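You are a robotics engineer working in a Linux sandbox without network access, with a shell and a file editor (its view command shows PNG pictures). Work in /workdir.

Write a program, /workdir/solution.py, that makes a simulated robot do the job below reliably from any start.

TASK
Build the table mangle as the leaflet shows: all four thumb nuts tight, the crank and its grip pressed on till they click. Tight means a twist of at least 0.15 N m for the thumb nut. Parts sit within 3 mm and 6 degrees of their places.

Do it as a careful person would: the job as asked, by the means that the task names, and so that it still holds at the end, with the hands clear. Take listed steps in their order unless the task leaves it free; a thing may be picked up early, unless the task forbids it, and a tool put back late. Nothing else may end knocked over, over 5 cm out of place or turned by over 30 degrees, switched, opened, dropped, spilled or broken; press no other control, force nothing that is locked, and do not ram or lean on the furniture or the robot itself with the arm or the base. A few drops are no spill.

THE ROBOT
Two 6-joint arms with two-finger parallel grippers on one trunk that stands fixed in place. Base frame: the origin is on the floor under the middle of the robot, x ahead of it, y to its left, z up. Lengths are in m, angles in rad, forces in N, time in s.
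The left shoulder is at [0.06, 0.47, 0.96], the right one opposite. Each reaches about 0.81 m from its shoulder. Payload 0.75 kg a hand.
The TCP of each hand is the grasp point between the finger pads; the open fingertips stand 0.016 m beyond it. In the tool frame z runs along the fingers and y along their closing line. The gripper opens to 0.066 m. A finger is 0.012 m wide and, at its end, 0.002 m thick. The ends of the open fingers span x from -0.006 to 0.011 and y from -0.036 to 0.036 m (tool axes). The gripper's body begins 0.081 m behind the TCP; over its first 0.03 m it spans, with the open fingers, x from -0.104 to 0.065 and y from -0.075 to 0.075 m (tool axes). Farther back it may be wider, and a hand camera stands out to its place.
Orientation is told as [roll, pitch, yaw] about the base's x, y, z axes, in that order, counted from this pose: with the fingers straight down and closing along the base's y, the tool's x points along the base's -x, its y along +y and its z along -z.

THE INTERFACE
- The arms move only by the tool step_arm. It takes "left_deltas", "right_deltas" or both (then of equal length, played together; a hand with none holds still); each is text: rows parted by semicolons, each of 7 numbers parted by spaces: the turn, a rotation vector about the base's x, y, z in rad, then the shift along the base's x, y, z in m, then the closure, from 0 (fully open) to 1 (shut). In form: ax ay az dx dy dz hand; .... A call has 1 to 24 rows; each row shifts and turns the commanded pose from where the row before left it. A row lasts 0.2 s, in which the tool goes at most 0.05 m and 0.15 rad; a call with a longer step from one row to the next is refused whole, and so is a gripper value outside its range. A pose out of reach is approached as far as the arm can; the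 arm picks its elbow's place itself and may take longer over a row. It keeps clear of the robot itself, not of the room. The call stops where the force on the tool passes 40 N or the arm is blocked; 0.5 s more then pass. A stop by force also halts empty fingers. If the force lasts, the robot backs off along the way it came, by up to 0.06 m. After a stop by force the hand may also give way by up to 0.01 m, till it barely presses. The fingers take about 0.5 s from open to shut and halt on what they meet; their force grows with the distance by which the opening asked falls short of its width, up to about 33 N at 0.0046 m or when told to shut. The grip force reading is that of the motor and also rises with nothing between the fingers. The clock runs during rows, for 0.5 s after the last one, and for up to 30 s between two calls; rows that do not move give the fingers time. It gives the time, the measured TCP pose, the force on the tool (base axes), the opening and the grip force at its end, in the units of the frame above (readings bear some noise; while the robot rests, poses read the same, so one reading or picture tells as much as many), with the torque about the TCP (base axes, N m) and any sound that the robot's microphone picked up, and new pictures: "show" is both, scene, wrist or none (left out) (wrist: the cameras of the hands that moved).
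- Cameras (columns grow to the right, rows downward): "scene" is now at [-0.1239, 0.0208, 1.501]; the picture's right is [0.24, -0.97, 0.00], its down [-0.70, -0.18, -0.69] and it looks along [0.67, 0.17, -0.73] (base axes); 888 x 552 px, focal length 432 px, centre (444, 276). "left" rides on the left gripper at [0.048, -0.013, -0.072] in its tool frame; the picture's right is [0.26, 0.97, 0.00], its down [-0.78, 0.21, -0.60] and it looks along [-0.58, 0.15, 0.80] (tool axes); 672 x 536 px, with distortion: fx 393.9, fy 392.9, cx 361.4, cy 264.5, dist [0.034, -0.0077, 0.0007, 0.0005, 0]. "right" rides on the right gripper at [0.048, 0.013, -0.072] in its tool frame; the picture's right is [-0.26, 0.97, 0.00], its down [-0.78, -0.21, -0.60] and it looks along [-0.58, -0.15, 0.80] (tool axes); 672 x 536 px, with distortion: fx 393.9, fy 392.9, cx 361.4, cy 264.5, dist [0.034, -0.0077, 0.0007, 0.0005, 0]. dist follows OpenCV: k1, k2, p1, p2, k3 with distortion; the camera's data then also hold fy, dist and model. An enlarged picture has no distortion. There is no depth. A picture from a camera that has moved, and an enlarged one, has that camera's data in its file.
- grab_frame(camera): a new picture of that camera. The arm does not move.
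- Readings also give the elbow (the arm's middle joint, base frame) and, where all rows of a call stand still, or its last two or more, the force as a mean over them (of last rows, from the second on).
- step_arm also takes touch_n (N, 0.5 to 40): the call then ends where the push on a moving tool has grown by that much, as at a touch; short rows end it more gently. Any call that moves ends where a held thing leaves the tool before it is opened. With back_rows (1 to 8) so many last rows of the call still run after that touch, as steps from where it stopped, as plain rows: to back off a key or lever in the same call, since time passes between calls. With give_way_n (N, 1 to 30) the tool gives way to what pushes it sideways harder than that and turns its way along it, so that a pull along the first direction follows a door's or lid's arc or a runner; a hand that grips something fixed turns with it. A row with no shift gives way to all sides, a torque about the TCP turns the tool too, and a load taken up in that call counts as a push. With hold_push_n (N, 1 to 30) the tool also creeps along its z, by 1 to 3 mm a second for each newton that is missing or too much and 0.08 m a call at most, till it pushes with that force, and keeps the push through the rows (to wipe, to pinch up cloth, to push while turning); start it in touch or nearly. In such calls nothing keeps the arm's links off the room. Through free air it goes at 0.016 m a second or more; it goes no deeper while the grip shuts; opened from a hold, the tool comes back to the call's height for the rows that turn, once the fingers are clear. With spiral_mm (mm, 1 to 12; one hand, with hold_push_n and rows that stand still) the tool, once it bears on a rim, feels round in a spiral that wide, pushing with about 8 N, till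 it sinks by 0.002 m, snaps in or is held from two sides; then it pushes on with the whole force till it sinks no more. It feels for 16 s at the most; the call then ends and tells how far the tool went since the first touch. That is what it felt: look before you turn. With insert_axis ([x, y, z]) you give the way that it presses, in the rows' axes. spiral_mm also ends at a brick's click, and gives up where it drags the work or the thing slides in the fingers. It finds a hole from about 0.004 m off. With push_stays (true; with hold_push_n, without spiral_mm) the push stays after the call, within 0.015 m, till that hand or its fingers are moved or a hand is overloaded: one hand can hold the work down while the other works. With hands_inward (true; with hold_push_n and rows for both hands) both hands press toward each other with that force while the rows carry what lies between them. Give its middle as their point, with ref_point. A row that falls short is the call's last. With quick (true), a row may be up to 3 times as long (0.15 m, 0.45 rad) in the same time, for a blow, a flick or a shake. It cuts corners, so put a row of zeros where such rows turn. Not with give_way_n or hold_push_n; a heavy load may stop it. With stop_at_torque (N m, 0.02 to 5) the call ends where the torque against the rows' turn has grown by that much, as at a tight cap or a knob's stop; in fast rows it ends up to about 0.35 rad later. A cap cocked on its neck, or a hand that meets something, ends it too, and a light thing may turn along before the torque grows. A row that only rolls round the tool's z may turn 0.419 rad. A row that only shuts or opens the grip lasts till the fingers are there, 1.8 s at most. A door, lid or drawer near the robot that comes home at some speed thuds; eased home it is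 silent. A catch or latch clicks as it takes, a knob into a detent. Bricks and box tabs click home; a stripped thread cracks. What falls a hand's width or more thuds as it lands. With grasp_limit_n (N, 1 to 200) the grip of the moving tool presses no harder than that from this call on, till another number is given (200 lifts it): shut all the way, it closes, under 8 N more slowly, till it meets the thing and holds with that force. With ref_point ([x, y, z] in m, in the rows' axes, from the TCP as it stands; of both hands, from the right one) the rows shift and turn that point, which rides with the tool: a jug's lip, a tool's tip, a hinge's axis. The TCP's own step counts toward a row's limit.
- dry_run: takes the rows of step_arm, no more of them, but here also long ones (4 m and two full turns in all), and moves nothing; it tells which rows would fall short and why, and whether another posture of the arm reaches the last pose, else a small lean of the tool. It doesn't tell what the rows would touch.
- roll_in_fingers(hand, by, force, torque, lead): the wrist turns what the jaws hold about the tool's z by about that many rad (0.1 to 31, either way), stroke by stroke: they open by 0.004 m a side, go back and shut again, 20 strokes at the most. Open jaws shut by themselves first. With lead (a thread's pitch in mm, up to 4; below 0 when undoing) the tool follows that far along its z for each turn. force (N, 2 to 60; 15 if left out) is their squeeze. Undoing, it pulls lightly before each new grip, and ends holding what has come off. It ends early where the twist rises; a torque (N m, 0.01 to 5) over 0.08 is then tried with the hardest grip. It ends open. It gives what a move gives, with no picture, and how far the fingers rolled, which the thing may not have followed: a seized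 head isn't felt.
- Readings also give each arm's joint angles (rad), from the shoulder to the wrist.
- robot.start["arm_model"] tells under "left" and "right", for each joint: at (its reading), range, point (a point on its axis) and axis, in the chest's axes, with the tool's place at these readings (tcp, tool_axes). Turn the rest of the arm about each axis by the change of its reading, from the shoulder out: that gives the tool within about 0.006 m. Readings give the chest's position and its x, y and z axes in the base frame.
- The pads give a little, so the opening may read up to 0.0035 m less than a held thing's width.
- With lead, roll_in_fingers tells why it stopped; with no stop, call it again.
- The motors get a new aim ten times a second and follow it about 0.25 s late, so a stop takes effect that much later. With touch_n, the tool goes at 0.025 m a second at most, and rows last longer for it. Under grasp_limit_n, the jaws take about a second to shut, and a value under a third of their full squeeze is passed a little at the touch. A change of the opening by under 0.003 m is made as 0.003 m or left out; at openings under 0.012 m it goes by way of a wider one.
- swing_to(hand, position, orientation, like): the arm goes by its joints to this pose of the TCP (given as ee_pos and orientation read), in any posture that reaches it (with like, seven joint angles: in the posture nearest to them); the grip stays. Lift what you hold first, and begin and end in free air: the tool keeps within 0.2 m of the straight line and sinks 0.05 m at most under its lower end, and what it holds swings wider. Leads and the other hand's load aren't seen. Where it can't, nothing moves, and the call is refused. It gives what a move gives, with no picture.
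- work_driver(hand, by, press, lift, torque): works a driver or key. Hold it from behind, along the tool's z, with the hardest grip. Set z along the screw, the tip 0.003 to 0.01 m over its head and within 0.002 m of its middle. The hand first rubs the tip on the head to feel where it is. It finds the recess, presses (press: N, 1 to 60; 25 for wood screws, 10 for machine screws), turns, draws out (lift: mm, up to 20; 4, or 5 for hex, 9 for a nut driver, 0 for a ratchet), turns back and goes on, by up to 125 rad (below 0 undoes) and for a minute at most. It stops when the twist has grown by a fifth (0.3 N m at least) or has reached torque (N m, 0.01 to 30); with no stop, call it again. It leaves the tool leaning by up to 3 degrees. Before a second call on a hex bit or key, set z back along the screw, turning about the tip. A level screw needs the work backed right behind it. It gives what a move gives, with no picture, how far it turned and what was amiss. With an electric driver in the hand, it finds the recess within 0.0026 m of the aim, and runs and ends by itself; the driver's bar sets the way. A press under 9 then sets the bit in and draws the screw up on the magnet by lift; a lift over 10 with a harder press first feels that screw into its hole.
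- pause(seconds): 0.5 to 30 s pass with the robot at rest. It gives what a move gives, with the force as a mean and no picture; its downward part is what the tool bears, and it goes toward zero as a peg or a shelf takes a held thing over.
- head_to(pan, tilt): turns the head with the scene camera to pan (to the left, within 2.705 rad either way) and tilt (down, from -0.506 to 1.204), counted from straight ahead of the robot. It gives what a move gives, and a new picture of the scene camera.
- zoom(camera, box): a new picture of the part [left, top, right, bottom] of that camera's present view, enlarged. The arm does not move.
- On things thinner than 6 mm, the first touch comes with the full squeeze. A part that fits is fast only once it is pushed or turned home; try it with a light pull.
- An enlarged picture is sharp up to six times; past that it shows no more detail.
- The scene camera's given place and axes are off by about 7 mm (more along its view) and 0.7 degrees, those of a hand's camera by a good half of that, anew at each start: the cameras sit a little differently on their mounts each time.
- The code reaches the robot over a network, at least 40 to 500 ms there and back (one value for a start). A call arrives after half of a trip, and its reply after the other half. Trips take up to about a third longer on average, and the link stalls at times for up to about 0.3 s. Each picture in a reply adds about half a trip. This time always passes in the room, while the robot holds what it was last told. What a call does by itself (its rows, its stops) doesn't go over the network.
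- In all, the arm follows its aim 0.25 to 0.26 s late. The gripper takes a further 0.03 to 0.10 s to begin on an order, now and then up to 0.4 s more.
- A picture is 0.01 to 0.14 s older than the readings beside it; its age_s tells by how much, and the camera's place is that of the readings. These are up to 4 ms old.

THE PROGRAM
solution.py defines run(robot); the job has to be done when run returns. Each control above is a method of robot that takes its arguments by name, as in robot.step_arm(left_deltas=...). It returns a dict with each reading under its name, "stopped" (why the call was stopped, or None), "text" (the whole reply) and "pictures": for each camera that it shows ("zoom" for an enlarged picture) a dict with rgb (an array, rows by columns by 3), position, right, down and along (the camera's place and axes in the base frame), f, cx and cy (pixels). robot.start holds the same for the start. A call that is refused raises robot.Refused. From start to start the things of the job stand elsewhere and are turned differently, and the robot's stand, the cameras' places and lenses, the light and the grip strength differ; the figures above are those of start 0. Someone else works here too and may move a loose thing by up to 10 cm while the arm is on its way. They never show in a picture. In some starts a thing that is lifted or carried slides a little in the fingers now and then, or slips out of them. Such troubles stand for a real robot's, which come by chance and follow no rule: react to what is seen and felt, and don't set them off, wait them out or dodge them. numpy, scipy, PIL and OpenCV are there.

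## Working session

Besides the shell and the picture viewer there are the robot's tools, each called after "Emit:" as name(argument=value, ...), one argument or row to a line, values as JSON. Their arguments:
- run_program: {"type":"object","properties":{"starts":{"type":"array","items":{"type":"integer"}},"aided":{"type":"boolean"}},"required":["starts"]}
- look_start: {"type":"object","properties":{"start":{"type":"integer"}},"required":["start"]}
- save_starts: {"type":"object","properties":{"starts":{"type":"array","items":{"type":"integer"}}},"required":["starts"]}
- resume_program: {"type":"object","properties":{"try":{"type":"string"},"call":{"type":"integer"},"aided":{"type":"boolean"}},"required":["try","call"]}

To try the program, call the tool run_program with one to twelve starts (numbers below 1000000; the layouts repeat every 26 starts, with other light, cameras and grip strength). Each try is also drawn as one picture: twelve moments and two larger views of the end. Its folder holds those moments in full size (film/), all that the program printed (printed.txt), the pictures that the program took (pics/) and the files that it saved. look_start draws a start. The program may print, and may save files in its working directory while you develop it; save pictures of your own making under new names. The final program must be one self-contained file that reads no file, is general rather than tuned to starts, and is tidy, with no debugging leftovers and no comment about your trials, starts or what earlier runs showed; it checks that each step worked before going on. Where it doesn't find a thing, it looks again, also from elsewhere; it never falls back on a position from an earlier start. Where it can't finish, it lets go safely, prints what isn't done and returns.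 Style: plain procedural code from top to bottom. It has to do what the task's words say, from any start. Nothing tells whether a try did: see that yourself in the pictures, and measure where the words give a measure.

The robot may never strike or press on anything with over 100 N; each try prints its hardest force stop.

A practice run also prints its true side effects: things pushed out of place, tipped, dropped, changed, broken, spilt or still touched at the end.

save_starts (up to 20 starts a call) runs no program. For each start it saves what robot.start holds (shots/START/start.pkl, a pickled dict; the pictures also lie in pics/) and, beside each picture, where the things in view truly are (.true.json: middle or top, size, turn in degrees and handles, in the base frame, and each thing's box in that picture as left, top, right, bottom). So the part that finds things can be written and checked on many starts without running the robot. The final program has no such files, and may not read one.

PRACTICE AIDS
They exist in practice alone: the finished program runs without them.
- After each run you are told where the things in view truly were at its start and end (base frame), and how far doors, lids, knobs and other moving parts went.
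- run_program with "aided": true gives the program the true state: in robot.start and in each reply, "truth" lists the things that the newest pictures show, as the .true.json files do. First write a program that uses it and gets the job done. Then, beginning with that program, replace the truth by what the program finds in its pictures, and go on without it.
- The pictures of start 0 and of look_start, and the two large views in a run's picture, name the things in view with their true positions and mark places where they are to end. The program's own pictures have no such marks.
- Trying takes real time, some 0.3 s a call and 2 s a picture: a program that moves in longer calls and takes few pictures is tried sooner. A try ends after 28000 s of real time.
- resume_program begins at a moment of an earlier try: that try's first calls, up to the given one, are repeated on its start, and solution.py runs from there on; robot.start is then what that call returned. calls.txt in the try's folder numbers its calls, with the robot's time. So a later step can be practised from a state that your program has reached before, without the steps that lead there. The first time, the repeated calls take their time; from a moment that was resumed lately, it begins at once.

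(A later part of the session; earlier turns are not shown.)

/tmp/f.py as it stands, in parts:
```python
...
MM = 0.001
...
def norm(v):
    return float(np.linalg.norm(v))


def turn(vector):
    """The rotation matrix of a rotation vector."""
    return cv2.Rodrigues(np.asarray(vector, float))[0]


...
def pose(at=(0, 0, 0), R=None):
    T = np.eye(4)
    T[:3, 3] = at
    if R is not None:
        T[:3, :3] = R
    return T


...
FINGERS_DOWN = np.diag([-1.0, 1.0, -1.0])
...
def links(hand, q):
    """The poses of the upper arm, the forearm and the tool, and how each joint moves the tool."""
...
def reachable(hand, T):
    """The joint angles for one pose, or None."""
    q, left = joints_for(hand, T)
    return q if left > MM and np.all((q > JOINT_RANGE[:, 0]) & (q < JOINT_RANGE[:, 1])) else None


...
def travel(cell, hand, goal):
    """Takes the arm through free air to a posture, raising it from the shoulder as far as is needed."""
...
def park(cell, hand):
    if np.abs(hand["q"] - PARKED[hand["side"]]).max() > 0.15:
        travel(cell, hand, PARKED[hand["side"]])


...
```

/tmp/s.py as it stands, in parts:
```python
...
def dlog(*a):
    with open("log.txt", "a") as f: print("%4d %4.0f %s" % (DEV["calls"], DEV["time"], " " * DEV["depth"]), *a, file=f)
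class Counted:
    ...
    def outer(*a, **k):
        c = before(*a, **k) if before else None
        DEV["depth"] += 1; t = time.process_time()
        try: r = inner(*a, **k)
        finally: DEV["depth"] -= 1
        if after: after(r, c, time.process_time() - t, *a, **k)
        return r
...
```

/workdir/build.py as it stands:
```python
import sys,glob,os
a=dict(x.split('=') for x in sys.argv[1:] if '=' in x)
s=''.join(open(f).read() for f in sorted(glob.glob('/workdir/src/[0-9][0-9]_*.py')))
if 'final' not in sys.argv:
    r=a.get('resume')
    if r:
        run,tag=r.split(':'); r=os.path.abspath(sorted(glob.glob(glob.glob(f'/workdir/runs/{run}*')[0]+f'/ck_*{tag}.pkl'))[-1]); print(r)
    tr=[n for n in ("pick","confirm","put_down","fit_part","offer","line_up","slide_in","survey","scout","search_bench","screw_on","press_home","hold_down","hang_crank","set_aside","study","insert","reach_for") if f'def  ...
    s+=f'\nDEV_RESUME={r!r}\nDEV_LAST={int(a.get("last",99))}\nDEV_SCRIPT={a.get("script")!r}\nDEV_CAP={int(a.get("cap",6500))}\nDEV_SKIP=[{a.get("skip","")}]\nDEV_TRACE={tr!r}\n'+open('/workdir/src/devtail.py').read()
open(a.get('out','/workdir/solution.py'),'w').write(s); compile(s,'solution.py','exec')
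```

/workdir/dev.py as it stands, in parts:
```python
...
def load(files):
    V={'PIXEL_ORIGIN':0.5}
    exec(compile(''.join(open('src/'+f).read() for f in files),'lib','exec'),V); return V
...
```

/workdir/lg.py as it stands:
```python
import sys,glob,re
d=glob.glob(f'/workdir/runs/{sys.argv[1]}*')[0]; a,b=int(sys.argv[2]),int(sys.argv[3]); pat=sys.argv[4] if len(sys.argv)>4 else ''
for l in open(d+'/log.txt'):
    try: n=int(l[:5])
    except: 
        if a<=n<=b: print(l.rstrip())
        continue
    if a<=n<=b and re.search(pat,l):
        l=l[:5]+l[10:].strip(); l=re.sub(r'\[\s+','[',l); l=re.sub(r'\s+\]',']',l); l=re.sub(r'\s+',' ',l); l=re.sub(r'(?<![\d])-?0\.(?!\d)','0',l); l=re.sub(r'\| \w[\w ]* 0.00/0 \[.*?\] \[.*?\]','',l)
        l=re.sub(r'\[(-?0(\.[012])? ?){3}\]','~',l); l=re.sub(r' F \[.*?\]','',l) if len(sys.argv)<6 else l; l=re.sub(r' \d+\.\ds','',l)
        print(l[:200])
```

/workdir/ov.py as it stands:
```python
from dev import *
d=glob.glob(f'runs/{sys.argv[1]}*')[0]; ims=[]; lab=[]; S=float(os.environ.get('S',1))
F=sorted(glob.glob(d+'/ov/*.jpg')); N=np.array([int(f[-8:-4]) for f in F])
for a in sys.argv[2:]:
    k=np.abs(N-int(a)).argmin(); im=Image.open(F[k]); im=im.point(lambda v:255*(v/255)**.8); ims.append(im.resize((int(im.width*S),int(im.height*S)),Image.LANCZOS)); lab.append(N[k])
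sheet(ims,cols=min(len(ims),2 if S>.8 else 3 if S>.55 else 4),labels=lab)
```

View /workdir/runs/035_start266/film.png

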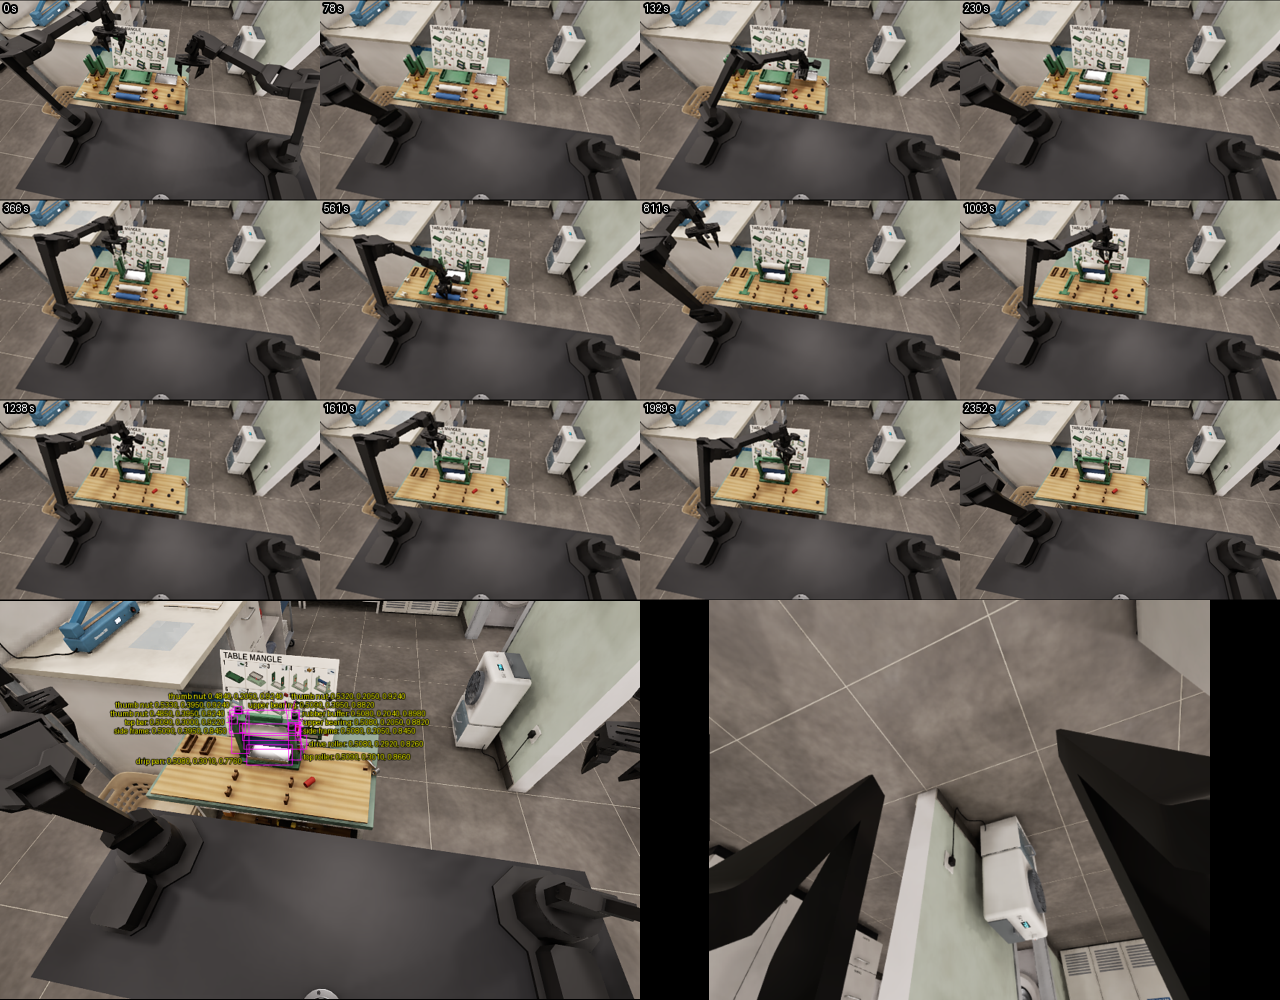

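```bash
cd /workdir; python lg.py 035_start274 0 26 "found crank|found thumb|origin" | cut -c1-150;  python lg.py 035_start274 1054 1300 "plan|found|find |STOP|STUDY|SEARCH|SURVEY|slide|LOST|pick =|rub|held|fingers 0" F | cut -c1-200 | head -120
```

```text
 7 found thumb nut [-183.3 -209. 0] [0 0 0.5] r0.73
 7 found thumb nut [-95. -306.2 0] ~ r0.71
 7 found thumb nut [-110.1 -362.3 0] ~ r0.71
 7 found thumb nut [-172.8 -374.5 0.8] [63.2 73. -63.2] r0.61
 7 found crank [-212.5 21.7 44.4] [-23.3 -65.9 -89.2] r0.27 lean
 23 origin [509.4 186.1 760.3]
1054 plan crank [-212.5 21.7 44.4] [-23.3 -65.9 -89.2] left cost 12.8 n2 w22 z@pick [2. 3. -9.] z@stop [2. -2. -10.] [-158.4 -162. 11.]
1054 STUDY
1061 find missing ['crank']
1061 SEARCH_BENCH
1061 SURVEY
1066 found crank [-288.5 220.8 35.6] [-47.7 -25.6 168.9] r0.25 lean
1066 find missing []
1066 find missing []
1066 plan crank [-288.5 220.8 35.6] [-47.7 -25.6 168.9] left cost 5.9 n1 w22 z@pick [-4. -1. -9.] z@stop [8. 3. -5.] goal
1066 STUDY
1073 find missing ['crank']
1073 SEARCH_BENCH
1073 SURVEY
1077 find missing ['crank']
1077 find missing ['crank']
1083 found crank [273.8 287.9 -4.] [-94.3 100.6 -55.] r0.28 lean
1083 find missing []
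1083 plan crank [273.8 287.9 -4.] [-94.3 100.6 -55.] None
1083 STUDY
1086 look left LOST
1086 find missing ['crank']
1086 plan crank [273.8 287.9 -4.] [-94.3 100.6 -55.] None
1086 STUDY
1088 find missing ['crank']
1088 SEARCH_BENCH
1088 SURVEY
1093 find missing ['crank']
1093 find missing ['crank']
1099 find missing ['crank']
1109 found crank [1.7 -347.6 0.1] [-63. 77.3 -78.1] r0.47
1109 find missing []
1109 plan crank [1.7 -347.6 0.1] [-63. 77.3 -78.1] right cost 3.4 n1 w22 z@pick [5. -2. -9.] z@stop [3. 9. -4.] goal
1124 fingers 0.0 -> 21.0 32.4
1126 look r [0.5 -0.3 0.3] ~ | held 0.54/359 [0.6 1.4 0.2] [1.6 -0.9 3.1]
1126 pick = True
1126 plan crank [2.3 -350.3 43.1] [-61.1 79.1 -81.7] right cost 3.1 n1 w22 z@pick [4. -2. -9.] z@stop [3. 9. -4.] goal
1130 look r [-7.6 5. -2.5] [1.4 -0.1 1.5] | held 0.63/458 ~ ~ | drive rol 0.68/221 ~ ~
1133 look r [-0.1 0.6 -0.2] ~ | held 0.62/465 ~ ~ | drive rol 0.67/227 ~ ~
1136 look r ~ ~ | held 0.59/471 ~ ~ | drive rol 0.74/187 ~ ~
1143 look r [-0.4 -0.1 -0.5] ~ | held 0.61/471 ~ ~ | drive rol 0.72/206 ~ ~
1150 look r [-0.6 0.3 -0.1] ~ | held 0.61/470 ~ ~ | drive rol 0.73/201 ~ ~
1157 look r ~ ~ | held 0.59/470 ~ ~ | drive rol 0.74/198 ~ ~
1164 look r [-0.3 0.1 -0.2] ~ | held 0.61/468 ~ ~ | drive rol 0.75/201 ~ ~
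1168 look r [-1. 0.2 -0.4] [-0.1 -0.3 0] | held 0.30/478 [-7.8 0.7 3.7] [2. 7.7 0.6] | drive rol 0.33/228 ~ ~
1170 rub [0.1 -16.7 -11.3]
1174 look r [-0.1 0.7 0.1] [0.3 -0.1 -0.1] | held 0.36/452 [-0.5 1. -2.5] [1.6 5.4 1.3] | drive rol 0.40/217 [0.3 0.1 0.3] ~
1177 look r [-0.2 0.3 0] ~ | held 0.35/469 [0.2 0.1 -0.4] ~ | drive rol 0.45/231 ~ ~
1182 look r [-0.4 0.2 0.1] ~ | held 0.36/471 [-0.3 0.1 0.3] ~ | drive rol 0.51/204 ~ ~
1186 look r [-1.3 0.4 -1.2] ~ | held 0.31/435 [-6.4 -0.1 4.1] [-0.6 4.6 0.9] | drive rol 0.48/220 ~ ~
1186 rub [8. -14.9 -9.]
1190 look r [-0.6 -0.5 -1.5] ~ | held 0.30/421 ~ ~ | drive rol 0.54/225 ~ ~
1190 slide_to 8.0 False [6. -15.8 -9.9]
1190 slide_in = False
1192 look r ~ ~ | held 0.30/420 ~ ~ | drive rol 0.57/226 ~ [0.1 0 0.3]
1194 look r ~ ~ | held 0.30/421 ~ ~ | drive rol 0.59/225 ~ ~
1197 look r [-0.5 0 -0.5] ~ | held 0.31/440 ~ ~ | drive rol 0.59/231 ~ ~
1200 look r [-1.3 2. 0.3] [0.2 -0.1 0.3] | held 0.31/449 ~ ~ | drive rol 0.65/203 ~ ~
1207 look r [-0.4 0.6 0.1] ~ | held 0.30/445 ~ ~ | drive rol 0.63/209 ~ ~
1214 look r ~ ~ | held 0.30/450 ~ ~ | drive rol 0.61/229 ~ ~
1218 look r [-0.7 -0.5 -1.] ~ | held 0.30/432 [0.2 -0.1 -0.4] ~ | drive rol 0.62/209 ~ ~
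1219 rub [-0.1 -17.4 -6.3]
1223 look r [-0.6 0.6 -0.1] ~ | held 0.29/442 [0.4 -0.1 -0.9] ~ | drive rol 0.64/206 ~ ~
1226 look r [0.3 0 0.3] ~ | held 0.30/452 ~ ~ | drive rol 0.63/236 ~ ~
1233 look r [-0.3 0.3 -0.1] ~ | held 0.29/456 ~ ~ | drive rol 0.66/193 ~ ~
1240 look r ~ ~ | held 0.28/456 [0.3 0.1 -0.2] ~ | drive rol 0.68/192 ~ ~
1247 look r [-0.5 0.1 -0.3] ~ | held 0.29/456 ~ ~ | drive rol 0.66/190 ~ ~
1251 look r [-0.4 0.1 -0.6] ~ | held 0.28/436 ~ ~ | drive rol 0.64/209 ~ ~
1253 rub [-0.4 -17.7 -8.8]
1257 look r [-0.6 -0.5 -1.] ~ | held 0.32/451 [-0.6 -0.2 -1.3] [-0.1 1.4 0.1] | drive rol 0.66/230 ~ ~
1257 slide_to 8.0 False [1.5 -18.1 -11.]
1257 slide_in = False
1260 look r [-0.6 1.5 1.1] ~ | held 0.32/445 ~ [0 0.3 0.1] | drive rol 0.71/213 ~ ~
1260 plan crank [2.2 -141.4 65.2] [-0.3 136.6 0.8] right cost 7.8 n2 w22 z@pick [4. 7. -6.] z@stop [-6. 5. -7.] [-195.3 -173.3 0]
1263 look r [-2.2 -6.1 -2.4] [0.1 0.3 0.8] | held 0.25/381 ~ ~
1265 look r [-0.5 -0.6 -0.3] ~ | held 0.30/389 [0.7 0.1 -0.2] [0.1 -0.8 0]
1270 plan crank [-194.8 -173.1 0] [-80.9 -46.7 46.7] right cost 1.1 n1 w22 z@pick [5. -1. -9.] z@stop [1. 9. -5.] goal
1274 pick = False
1274 plan crank [-185.5 -180.7 2.9] [-67.2 -34.6 47.8] right cost 1.1 n1 w22 z@pick [2. 0 -10.] z@stop [1. 9. -5.] goal
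1274 STUDY
1280 found crank [-185.9 -180.3 3.5] [-66.8 -35.2 47.4] r0.44 lean
1280 find missing []
1280 plan crank [-185.9 -180.3 3.5] [-66.8 -35.2 47.4] right cost 1.1 n1 w22 z@pick [2. 0 -10.] z@stop [1. 9. -5.] goal
1296 fingers 0.0 -> 21.1 32.9
1298 look r [0.5 0 0.3] ~ | held 0.75/146 [0.3 -0.3 -0.6] [1.1 1. -0.6]
1298 pick = True
1298 plan crank [-185.9 -181.3 48.6] [-68.2 -35.5 45.7] right cost 1.0 n1 w22 z@pick [2. 0 -10.] z@stop [1. 9. -5.] goal
```

View /workdir/runs/035_start274/film.png

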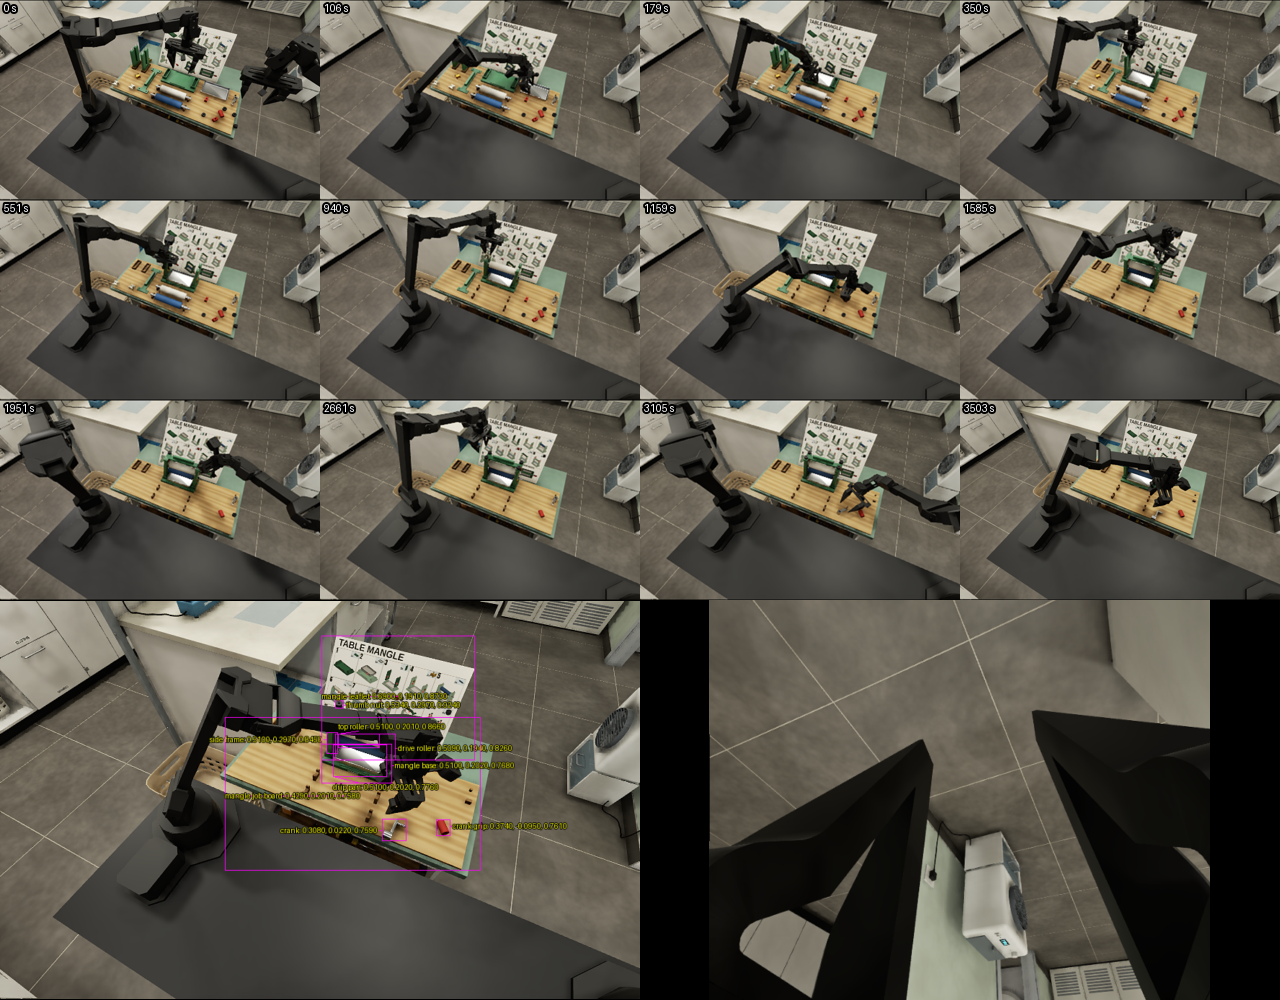

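```bash
cd /workdir; python lg.py 035_start274 1160 1176 "" F | cut -c1-200; python lg.py 035_start274 1298 1345 "" F | cut -c1-200;  S=1 python ov.py 035_start274 1164 1168 1174 1214
```

```text
1162 settle [0.9 -0.2 -0.6 0.7 -0.3 -0.3] -> 1.0 in 5
1164 look r [-0.3 0.1 -0.2] ~ | held 0.61/468 ~ ~ | drive rol 0.75/201 ~ ~
1164 line_up = True
1164 offer = True
1164 SLIDE_IN
1165 move r 6 by [0.4 12.9 -0.6] miss [4. -7.6 -7.3] F [-6.0, -11.4, 0.6] C
1168 look r [-1. 0.2 -0.4] [-0.1 -0.3 0] | held 0.30/478 [-7.8 0.7 3.7] [2. 7.7 0.6] | drive rol 0.33/228 ~ ~
1170 move r 21 by [-9.1 3.8 14.9] miss [-0.7 -5. -10.9] F [-4.7, -7.5, -1.1] C
1170 rub [0.1 -16.7 -11.3]
1171 move r 6 by [0 9.5 10.7] miss [1.6 -8.7 -10.2] F [-5.3, -12.7, -0.9] C
1174 look r [-0.1 0.7 0.1] [0.3 -0.1 -0.1] | held 0.36/452 [-0.5 1. -2.5] [1.6 5.4 1.3] | drive rol 0.40/217 [0.3 0.1 0.3] ~
1175 move r 2 by [0 -3. 0] miss [0.5 0.2 -1.9] F [7.9, 8.6, -3.7] C
1298 look r [0.5 0 0.3] ~ | held 0.75/146 [0.3 -0.3 -0.6] [1.1 1. -0.6]
1298 pick = True
1298 plan crank [-185.9 -181.3 48.6] [-68.2 -35.5 45.7] right cost 1.0 n1 w22 z@pick [2. 0 -10.] z@stop [1. 9. -5.] goal
1298 FIT_PART
1298 INSERT
1300 move r 25 by [189.8 3.8 13.7] miss [3.1 -1.3 -2.5] F [10.0, 7.8, -4.1]
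1302 look r [-7.3 3.8 -2.6] [1.3 -0.1 1.3] | held 0.59/265 [-0.4 -0.2 1.] [0.1 -1. -0.2] | drive rol 0.71/143 ~ ~
1302 OFFER
1303 move r 2 by [5.3 8.9 5.7] miss [-2.7 -0.4 -2.3] F [-7.5, -5.9, -1.3]
1305 look r [-0.2 0.3 -0.3] ~ | held 0.57/268 ~ ~ | drive rol 0.72/152 ~ ~
1305 LINE_UP
1305 line_up = True
1306 move r 2 by [2.4 9.2 2.3] miss [0.9 0.9 1.3] F [3.0, 0.3, -3.2]
1308 look r ~ ~ | held 0.64/270 ~ [0 0.4 -0.1] | drive rol 0.75/157 ~ ~
1308 LINE_UP
1313 settle [-1. -0.3 -1.4 0.1 0.3 0] -> 1.2 in 5
1315 look r [0 -0.1 -0.4] ~ | held 0.65/266 ~ ~ | drive rol 0.74/158 ~ ~
1320 settle [0.7 0.2 1. 0.8 -0.2 -0.1] -> 1.1 in 5
1322 look r [-0.6 0.2 -0.3] ~ | held 0.65/270 ~ ~ | drive rol 0.73/156 ~ ~
1322 line_up = True
1322 offer = True
1322 SLIDE_IN
1323 move r 6 by [0.2 13. -0.9] miss [1.3 -4. -4.3] F [-17.4, -16.6, 0.8] C
1326 look r ~ ~ | held 0.22/258 ~ ~ | drive rol 0.72/151 ~ ~
1327 move r 21 by [-1.5 2.3 4.3] miss [-0.1 -2.2 -4.2] F [-5.3, -3.3, -2.0] C
1327 rub [0 -12.6 -4.3]
1328 move r 3 by [-0.1 5.5 4.2] miss [1.6 -5. -4.5] F [-13.8, -16.1, 0.9] C
1331 look r [-0.3 -0.2 0] ~ | held 0.24/258 ~ ~ | drive rol 0.71/153 ~ ~
1332 move r 2 by [0 -3. 0] miss [-0.2 0.3 -0.7] F [4.8, 3.6, -5.4] C
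1334 look r [-0.2 0.3 0.2] ~ | held 0.26/262 ~ ~ | drive rol 0.70/160 ~ ~
1334 LINE_UP
1339 settle [-1.3 -0.1 4.6 0.2 0.4 -0.3] -> 2.0 in 5
1341 look r [0.2 -0.1 -0.3] ~ | held 0.24/254 ~ ~ | drive rol 0.61/152 ~ ~
```

View /workdir/pics/m.png

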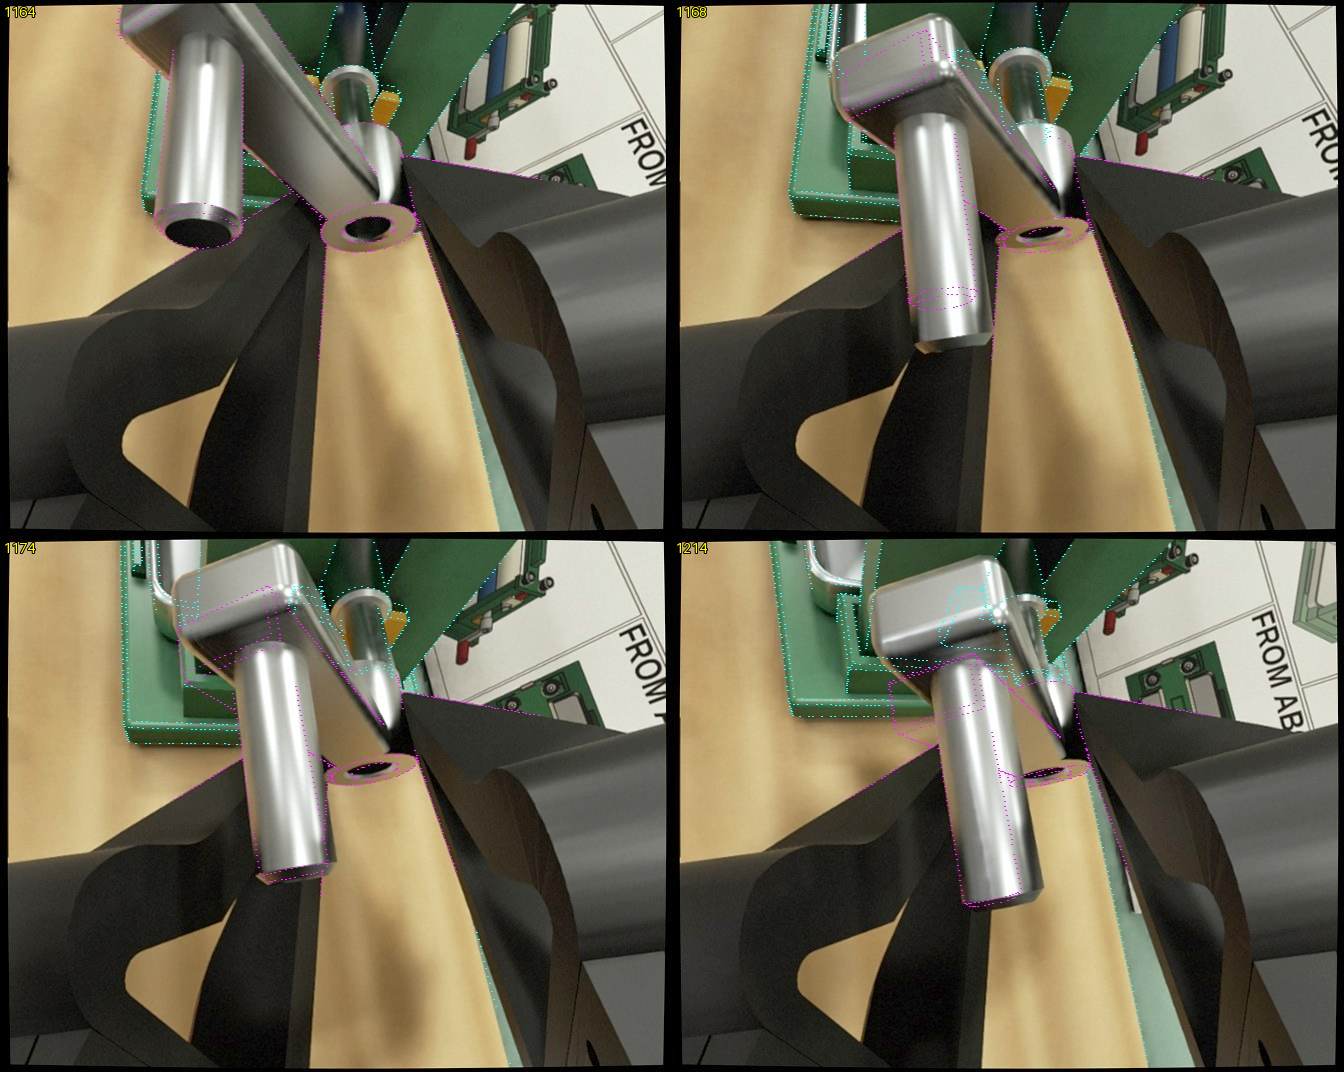

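```bash
cd /workdir; grep -l "spiral" *.py src*/*.py runs/*/*.py 2>/dev/null | head; for d in runs/*; do n=$(grep -a -n "=== STEP 16" $d/log.txt 2>/dev/null | head -1 | cut -d: -f1); if [ -n "$n" ]; then echo "$d"; tail -n +$n $d/log.txt | grep -a -A1 "SLIDE_IN" | grep -av "SLIDE_IN\|^--" | cut -c1-130 | head -4; fi; done
```

```text
runs/028_start4
1694 2651      move r 4 by [ 0.   9.9 -0.1] miss [-0.1 -1.   0.1] F [-1.4, -3.5, -2.5] C
1747 2718      move r 5 by [ 0.6 11.2  0.5] miss [ 1.8 -4.8 -5.2] F [-13.9, -12.8, -1.9] C
1798 2779      move r 5 by [-0.1 11.2  0.3] miss [ 0.6  1.7 -0.5] F [-0.7, 0.4, -0.6] C
1825 2813      move r 5 by [-0.1 11.1 -0.3] miss [ 0.2  0.4 -0.9] F [-12.6, -8.9, -2.4] C
runs/029_start105
1248 2171      move r 4 by [-0.1  9.6  0.3] miss [ 0.5 -2.7  0.7] F [-4.5, -6.5, 0.6] C
1280 2216      move r 5 by [-0.1 10.4 -0.6] miss [ 0.6 -3.8 -3. ] F [0.8, 0.6, -2.2] C
1389 2394      move r 4 by [-0.4  9.5  0.4] miss [-1.2 -1.9  0.1] F [-4.7, -9.5, -1.2] C
1418 2432      move r 5 by [-0.8 10.1 -0.5] miss [-0.2 -2.5 -3.5] F [1.8, 3.6, -3.4] C
runs/030_start105
 740 1120      move r 6 by [ 0.5 13.   0.2] miss [ 1.4 -1.8 -0.1] F [-1.8, -2.3, -1.3] C
 892 1350      move r 6 by [ 0.  13.8 -0.3] miss [ 4.3 -5.7 -0.1] F [1.6, 2.1, -1.2] C
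 944 1412      move r 6 by [ 0.  13.5 -0.3] miss [ 3.9 -2.5  2.2] F [-1.5, -0.6, -0.5] C
runs/030_start137
 674 1105      move r 6 by [ 0.  12.9 -0.7] miss [ 0.7 -0.9 -0.3] F [-8.2, -7.1, 0.8] C
 752 1224      move r 6 by [ 0.5 14.  -0.2] miss [0.6 0.6 1.4] F [-3.5, -4.0, -0.7] C
runs/030_start152
 747 1161      move l 6 by [-0.2 12.6 -0.6] miss [-0.3 -2.6 -0. ] F [8.0, -15.2, -5.2] C
 930 1451      move l 5 by [ 0.1 12.1 -0.8] miss [ 1.4 -1.6  1.7] F [7.4, -8.7, -4.2] C
runs/031_start156
1838 3796      move r 6 by [ 0.3 12.9  0.3] miss [ 3.8 -6.6 -0.5] F [-8.7, -10.0, -0.6] C
1970 4008      move r 5 by [ 0.  12.5 -0.1] miss [ 4.3 -8.9 -1.7] F [-4.9, -9.6, 3.2] C
2063 4124      move r 7 by [ 0.2 17.4  0.6] miss [ 3.8 -9.  -3.7] F [-1.0, -4.0, 0.3] C
2145 4233      move r 6 by [ 0.1 13.7  0.1] miss [ 4.1 -9.2 -5.6] F [-3.2, -6.4, -0.2] C
runs/031_start174
1072 2024      move r 6 by [ 0.3 13.4 -0.1] miss [ 0.5 -0.5 -0.8] F [-0.5, -0.4, -3.4] C
1158 2153      move r 6 by [ 0.4 14.2  0.1] miss [ 3.9 -9.5 -2.4] F [-0.4, -5.9, 0.6] C
1211 2213      move r 5 by [-0.5 12.3  0.3] miss [ 2.3 -9.4  0.3] F [0.8, 0.9, 1.0] C
1309 2338      move r 6 by [ 0.1 13.3 -0.8] miss [ 3.5 -8.4 -0.4] F [-15.0, -15.0, -0.7] C
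runs/031_start181
1080 2131      move l 6 by [ 0.3 12.7 -0.6] miss [-1.5 -7.4  0.3] F [9.5, -12.0, -5.2] C
1189 2311      move r 6 by [-0.5 13.2 -0.3] miss [ 6.8 -8.  -3.8] F [-1.2, -5.1, -1.1] C
1249 2383      move r 1 by [-0.   2.4 -0. ] miss [-1.4 -2.2 -8.7] F [13.8, 20.1, -3.9] C
1327 2491      move r 6 by [-0.5 13.3  0.1] miss [ 6.3 -7.4 -0.8] F [-3.7, -11.9, 1.6] C
runs/032_start208
1363 2924      move r 5 by [ 0.1 11.4  0.1] miss [ 3.  -6.7 -1.6] F [-4.3, -3.8, -0.4] C
1439 3053      move r 6 by [-0.3 13.7  0.1] miss [-0.8 -0.3 -1.1] F [-1.3, -0.6, -1.3] C
runs/032_start231
1153 2139      move r 6 by [-0.4 13.1 -0.5] miss [ 3.5 -7.6  0.3] F [-9.3, -13.1, 3.1] C
1231 2251      move r 6 by [-0.4 12.9 -0.8] miss [ 0.9  0.6 -0.1] F [11.1, 7.5, -1.2] C
runs/035_start263
1165 2180       STOPPED step_arm stopped in row 6 (right hand): the force on the tool passed its limit at 40 N (the readings are f
1233 2268       STOPPED step_arm stopped in row 6 (right hand): the force on the tool passed its limit at 40 N (the readings are f
1360 2503      move r 6 by [ 0.3 13.7 -0.3] miss [ 1.5 -4.  -4.5] F [-8.8, -11.2, -0.6] C
1420 2590       STOPPED step_arm stopped in row 4 (right hand): the force on the tool passed its limit at 40 N (the readings are f
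runs/035_start266
runs/035_start274
1165 2894      move r 6 by [ 0.4 12.9 -0.6] miss [ 4.  -7.6 -7.3] F [-6.0, -11.4, 0.6] C
1215 2986      move r 7 by [ 0.2 15.5  0. ] miss [ 4.  -6.8 -5. ] F [-4.8, -9.8, 2.4] C
1323 3234      move r 6 by [ 0.2 13.  -0.9] miss [ 1.3 -4.  -4.3] F [-17.4, -16.6, 0.8] C
1383 3350      move r 6 by [ 0.2 12.8  0.5] miss [ 6.  -8.2 -3.7] F [13.7, 2.5, -4.2] C
```

```bash
cd /workdir; cat > w65.py <<'EOF'
import pickle,glob,numpy as np
np.set_printoptions(precision=2,suppress=True,linewidth=200)
rows=[[] for _ in range(6)]
for f in glob.glob('runs/03[25]*/moves.pkl'):
    M=pickle.load(open(f,'rb'))
    for side in('left','right'):
        ms=[m for m in M if m['side']==side]
        last=[None]*6
        for m in ms:
            P=np.vstack([m['q'],m['path']]); d=np.diff(P,axis=0)
            big=np.abs(P[-1]-P[0]).max()
            for j in range(6):
                nz=d[np.abs(d[:,j])>2e-5,j]
                if m['contact'] or big>0.25: last[j]=None; continue
                if not len(nz): continue
                way=np.sign(nz[-1]); trail=(P[-1,j]-m['end'][j])*way+m['fr'][j]   # actual lag behind the aim
                moved=abs(m['end'][j]-m['q'][j])
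                if last[j] is not None and moved>1.5e-3: rows[j].append((way*last[j][0],trail,last[j][1],m['fr'][j],abs(P[-1,j]-P[0,j]),way,len(m['path'])))
                last[j]=(way,trail) if moved>1.5e-3 else None
for j in range(6):
    R=np.array(rows[j])
    for s in (1,-1):
        r=R[R[:,0]==s]
        mad=lambda v:1.48*np.median(np.abs(v-np.median(v)))*1000
        print(j,'same' if s>0 else 'rev ',len(r),'lag mean %.1f'%(r[:,1].mean()*1000),'vs model: med %.2f mad %.2f'%(np.median(r[:,1]-r[:,3])*1000,mad(r[:,1]-r[:,3])),' vs previous lag: med %.2f mad %.2f'%(np.median(r[:,1]-r[:,2])*1000,mad(r[:,1]-r[:,2])),'corr %.2f'%np.corrcoef(r[:,1]-r[:,3],r[:,2]-r[:,3])[0,1])
for j in (1,2):
  R=np.array(rows[j])
  for w in (1,-1):
    for lo,hi in((0,.003),(.003,.006),(.006,.012),(.012,.03),(.03,.25)):
        r=R[(R[:,5]==w)&(R[:,4]>lo)&(R[:,4]<=hi)]
        print(j,w,lo,hi,[(int((r[:,0]==s).sum()),round(np.median((r[:,1]-r[:,3])[r[:,0]==s])*1000,1),round(mad((r[:,1]-r[:,3])[r[:,0]==s]),1)) for s in (1,-1)])
EOF
python w65.py
```

```text
0 same 341 lag mean 1.7 vs model: med -0.17 mad 1.72  vs previous lag: med -0.66 mad 2.70 corr -0.18
0 rev  137 lag mean 1.6 vs model: med -0.14 mad 1.52  vs previous lag: med 1.45 mad 2.51 corr 0.14
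1 same 601 lag mean 20.4 vs model: med -0.65 mad 3.14  vs previous lag: med -0.53 mad 5.43 corr -0.25
1 rev  465 lag mean 22.2 vs model: med -0.56 mad 3.92  vs previous lag: med 2.27 mad 4.95 corr 0.14
2 same 746 lag mean 5.9 vs model: med 0.14 mad 4.82  vs previous lag: med -0.51 mad 7.24 corr -0.22
2 rev  355 lag mean 5.9 vs model: med 0.73 mad 5.07  vs previous lag: med 2.92 mad 5.60 corr 0.38
3 same 780 lag mean 1.2 vs model: med -1.20 mad 3.78  vs previous lag: med -2.06 mad 6.20 corr -0.33
3 rev  918 lag mean 1.3 vs model: med -1.00 mad 3.32  vs previous lag: med 1.44 mad 3.81 corr 0.26
4 same 986 lag mean 2.7 vs model: med -0.73 mad 3.88  vs previous lag: med -1.81 mad 6.45 corr -0.44
4 rev  929 lag mean 2.4 vs model: med -0.88 mad 3.65  vs previous lag: med 1.68 mad 4.75 corr 0.34
5 same 934 lag mean 1.3 vs model: med -0.90 mad 4.22  vs previous lag: med -1.58 mad 7.30 corr -0.38
5 rev  711 lag mean 1.0 vs model: med -1.41 mad 4.23  vs previous lag: med 1.95 mad 4.77 corr 0.23
1 1 0 0.003 [(28, np.float64(-1.9), np.float64(2.4)), (32, np.float64(-2.7), np.float64(2.9))]
1 1 0.003 0.006 [(71, np.float64(-0.9), np.float64(2.4)), (45, np.float64(-1.5), np.float64(3.8))]
1 1 0.006 0.012 [(57, np.float64(0.4), np.float64(4.1)), (45, np.float64(-1.3), np.float64(3.3))]
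1 1 0.012 0.03 [(74, np.float64(-1.1), np.float64(3.8)), (25, np.float64(0.2), np.float64(2.8))]
1 1 0.03 0.25 [(116, np.float64(-0.4), np.float64(2.6)), (22, np.float64(0.7), np.float64(3.3))]
1 -1 0 0.003 [(10, np.float64(-1.0), np.float64(1.3)), (24, np.float64(-0.9), np.float64(2.3))]
1 -1 0.003 0.006 [(17, np.float64(-1.8), np.float64(4.2)), (70, np.float64(-1.6), np.float64(3.4))]
1 -1 0.006 0.012 [(28, np.float64(0.7), np.float64(3.1)), (41, np.float64(-1.1), np.float64(5.1))]
1 -1 0.012 0.03 [(58, np.float64(-1.0), np.float64(4.4)), (17, np.float64(0.5), np.float64(2.9))]
1 -1 0.03 0.25 [(142, np.float64(-0.3), np.float64(3.0)), (144, np.float64(2.8), np.float64(5.5))]
2 1 0 0.003 [(6, np.float64(-0.3), np.float64(2.7)), (6, np.float64(-0.4), np.float64(3.6))]
2 1 0.003 0.006 [(34, np.float64(-1.6), np.float64(4.7)), (27, np.float64(-0.5), np.float64(3.3))]
2 1 0.006 0.012 [(122, np.float64(0.5), np.float64(4.4)), (53, np.float64(1.6), np.float64(4.4))]
2 1 0.012 0.03 [(153, np.float64(-0.2), np.float64(4.4)), (48, np.float64(0.1), np.float64(7.2))]
2 1 0.03 0.25 [(95, np.float64(-0.7), np.float64(5.0)), (15, np.float64(0.7), np.float64(4.5))]
2 -1 0 0.003 [(7, np.float64(-3.4), np.float64(3.2)), (13, np.float64(-4.3), np.float64(5.6))]
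2 -1 0.003 0.006 [(28, np.float64(-0.2), np.float64(2.1)), (32, np.float64(-0.9), np.float64(4.6))]
2 -1 0.006 0.012 [(59, np.float64(-0.3), np.float64(4.8)), (52, np.float64(-1.4), np.float64(5.9))]
2 -1 0.012 0.03 [(88, np.float64(1.6), np.float64(4.7)), (73, np.float64(2.3), np.float64(4.5))]
2 -1 0.03 0.25 [(154, np.float64(0.8), np.float64(6.5)), (36, np.float64(2.7), np.float64(6.4))]
```

```bash
cd /workdir; cat > w66.py <<'EOF'
from dev import *
import pickle
np.set_printoptions(precision=2,suppress=True,linewidth=200)
hand={'sign':1,'shoulder':np.zeros(3)}
un=[[] for _ in range(6)]; E=[]; 
for f in glob.glob('runs/03[25]*/moves.pkl'):
    M=pickle.load(open(f,'rb'))
    for m in M:
        if m['contact']: continue
        P=np.vstack([m['q'],m['path']]); d=P[-1]-P[0]
        if np.abs(d).max()>.25: continue
        hand['sign']=1 if m['side']=='right' else -1
        for j in range(6):
            if abs(d[j])<2e-5: un[j].append((m['end'][j]-m['q'][j],(np.abs(d)>2e-5).sum(),abs(d[1])>2e-5,abs(d[2])>2e-5))
        J=links(hand,m['end'])[3]
        w=links(hand,m['end'])[1][:3,3]
        E.append(np.r_[m['end']-P[-1],d,J@(m['end']-P[-1]),norm(w),len(m['path'])])
E=np.array(E); mad=lambda v:1.48*np.median(np.abs(v-np.median(v,axis=0)),axis=0)*1000
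for j in range(6):
    u=np.array(un[j]); print(j,len(u),'still joints: |move| pct 50/75/90',np.percentile(np.abs(u[:,0]),[50,75,90])*1000,' with shoulder moving',np.percentile(np.abs(u[u[:,2]>0,0]),[50,75,90])*1000 if j!=1 else '',' without sh/el',np.percentile(np.abs(u[(u[:,2]==0)&(u[:,3]==0),0]),[50,75,90])*1000)
allm=np.all(np.abs(E[:,6:12])>1e-3,axis=1); print(allm.sum()); A=E[allm]
print(np.corrcoef(np.clip(A[:,:6],-.015,.015).T))
for lo,hi in((0,.42),(.42,.5),(.5,.55),(.55,.58),(.58,.62)):
    a=A[(A[:,18]>lo)&(A[:,18]<=hi)]; print(lo,hi,len(a),'joint',mad(a[:,:6]),'cart',mad(a[:,12:18]))
for j in range(6):
    only=(np.abs(E[:,6+j])>1e-3)&((np.abs(E[:,7:9])>2e-5).sum(1)==(j in(1,2)))
    print('joint',j,'moved without (other of) shoulder/elbow',only.sum(),mad(E[only,j]), mad(E[only,j]*np.sign(E[only,6+j])))
EOF
python w66.py
```

```text
Traceback (most recent call last):
  File "/workdir/w66.py", line 15, in <module>
    J=links(hand,m['end'])[3]
      ^^^^^
NameError: name 'links' is not defined
```

```bash
cd /workdir; cat dv.py lk.py | head -50; sed -i 's/^from dev import \*/from dv import */' w66.py; python w66.py
```

```text
from dev import *
import time
os.system('python build.py out=/tmp/s.py'); V={}; exec(open('/tmp/s.py').read(),V); globals().update({k:v for k,v in V.items() if k[0]!='_'})
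def ck(run,tag): 
    d=glob.glob(f'runs/{run}*')[0]; return d,dload(sorted(glob.glob(d+f'/ck_*{tag}.pkl'))[-1])
def pics(d): return sorted(glob.glob(d+'/pics/*.png'),key=lambda f:int(os.path.basename(f).split('_')[0]))
from dv import *
def picmap(d):
    C=[int(l.split()[0]) for l in open(d+'/calls.txt') if 'grab_frame' in l or 'zoom' in l or 'head_to' in l]
    return dict(zip(C,[f for f in pics(d) if not os.path.basename(f).startswith('000_')]))
def getlook(run,call):
    """cell/hand/focus before the look that ended at this call, and its hand view"""
    d=glob.glob(f'runs/{run}*')[0]; L=sorted(glob.glob(d+'/lk/*.pkl')); N=np.array([int(f[-8:-4]) for f in L]); k=np.nonzero(N<=call)[0][-1]
    s=dload(L[k]); P=picmap(d); hand=s['hand']
    view=dict(view_of(picture(P[N[k]])),pose=tool(hand)@hand['mount'],rides=True); zs=[]
    for n in (N[k]+1,N[k]-1):
        z=P.get(n); zv=None
        if z and 'zoom' in z: zv=view_of(picture(z)); zv['pose']=s['cell']['scene']['fix']@zv['told']
        zs.append(zv)
    return s['cell'],hand,s['focus'],view,zs
0 2154 still joints: |move| pct 50/75/90 [0.23 0.49 1.28]  with shoulder moving [0.3  0.78 1.73]  without sh/el [0.2  0.41 1.01]
1 1756 still joints: |move| pct 50/75/90 [0.27 0.5  0.91]  with shoulder moving   without sh/el [0.25 0.46 0.77]
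2 1760 still joints: |move| pct 50/75/90 [0.5  1.61 3.24]  with shoulder moving [0.82 2.07 4.23]  without sh/el [0.45 1.49 2.33]
3 452 still joints: |move| pct 50/75/90 [1.04 2.93 4.95]  with shoulder moving [1.58 3.07 4.96]  without sh/el [1.06 3.01 4.99]
4 547 still joints: |move| pct 50/75/90 [1.51 2.9  5.08]  with shoulder moving [1.97 3.58 5.6 ]  without sh/el [0.26 1.92 3.73]
5 406 still joints: |move| pct 50/75/90 [0. 2. 5.]  with shoulder moving [0. 2. 4.]  without sh/el [0. 3. 6.]
744
[[ 1.    0.04 -0.11 -0.22 -0.05  0.33]
 [ 0.04  1.   -0.54 -0.07  0.22  0.03]
 [-0.11 -0.54  1.    0.08 -0.5  -0.04]
 [-0.22 -0.07  0.08  1.    0.05 -0.73]
 [-0.05  0.22 -0.5   0.05  1.   -0.04]
 [ 0.33  0.03 -0.04 -0.73 -0.04  1.  ]]
0 0.42 159 joint [2.68 2.65 3.8  4.97 3.98 5.63] cart [1.13 1.01 0.98 2.84 3.56 3.86]
0.42 0.5 131 joint [1.78 2.62 4.51 3.   3.73 3.98] cart [1.19 0.92 1.17 2.72 3.93 3.06]
0.5 0.55 249 joint [1.83 3.93 5.39 3.28 4.24 4.15] cart [0.99 1.04 1.61 3.19 3.7  3.12]
0.55 0.58 192 joint [1.51 4.42 6.17 3.15 5.08 3.91] cart [0.86 0.98 1.97 3.92 3.85 2.88]
0.58 0.62 13 joint [ 1.21  6.26 21.51  4.59 13.49  5.66] cart [0.32 1.19 6.22 8.45 7.66 2.06]
joint 0 moved without (other of) shoulder/elbow 202 2.142786166072539 1.812517326748856
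joint 1 moved without (other of) shoulder/elbow 471 3.72400262283342 3.7112432575619048
joint 2 moved without (other of) shoulder/elbow 467 5.372553863852554 5.534981993961519
joint 3 moved without (other of) shoulder/elbow 1061 4.675695648691374 4.665124605415523
joint 4 moved without (other of) shoulder/elbow 1013 3.8976685046691095 3.844239843351671
joint 5 moved without (other of) shoulder/elbow 1024 4.856096234708356 4.885109127207317
```

```bash
cd /workdir; cat > x5.py <<'EOF'
hand=cell["hands"]["right"]; park(cell,cell["hands"]["left"])
R=turn(-0.5*Y)@turn(0.5*X)@turn(np.pi/2*Z)@FINGERS_DOWN
T=pose([-0.12,-0.33,0.27],R)
if reachable(hand,T) is None: T=pose([-0.12,-0.33,0.27],turn(-0.5*Y)@turn(0.5*X)@turn(-np.pi/2*Z)@FINGERS_DOWN)
travel(cell,hand,reachable(hand,T))
def seq(tag,n,rows,dy,**kw):
    P=[]
    for k in range(n+1):
        r=robot.step_arm(right_deltas="; ".join(["0 0 0 0 %.7f 0 0"%(dy*MM*(k>0))]*(rows if k else 1)),**(kw if k else {}))
        P.append(np.r_[r["right_ee_pos"],r["right_orientation"]]*1000)
    D=np.diff(P,axis=0); dlog("SEQ",tag,"mean",D.mean(0),"sd",D.std(0),"cum sd",(np.array(P)-np.outer(np.arange(n+1),D.mean(0))).std(0)); dlog("   dx",D[:,0]); dlog("   dy",D[:,1]); dlog("   dz",D[:,2]); dlog("   dyaw",D[:,5])
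seq("preload",3,4,4)
seq("zero",4,1,0)
seq("1x1",14,1,1)
seq("1x0.1",8,1,.1)
seq("1x0.001",8,1,.001)
seq("10x0.1",10,10,.1)
seq("20x0.05",8,20,.05)
seq("1x3",8,1,3)
seq("touch",8,1,1,touch_n=35)
seq("giveway",8,1,1,give_way_n=30)
seq("hold",4,1,0,hold_push_n=2,insert_axis=[0,1,0])
EOF
python build.py script=x5.py
```

```text
(no output)
```

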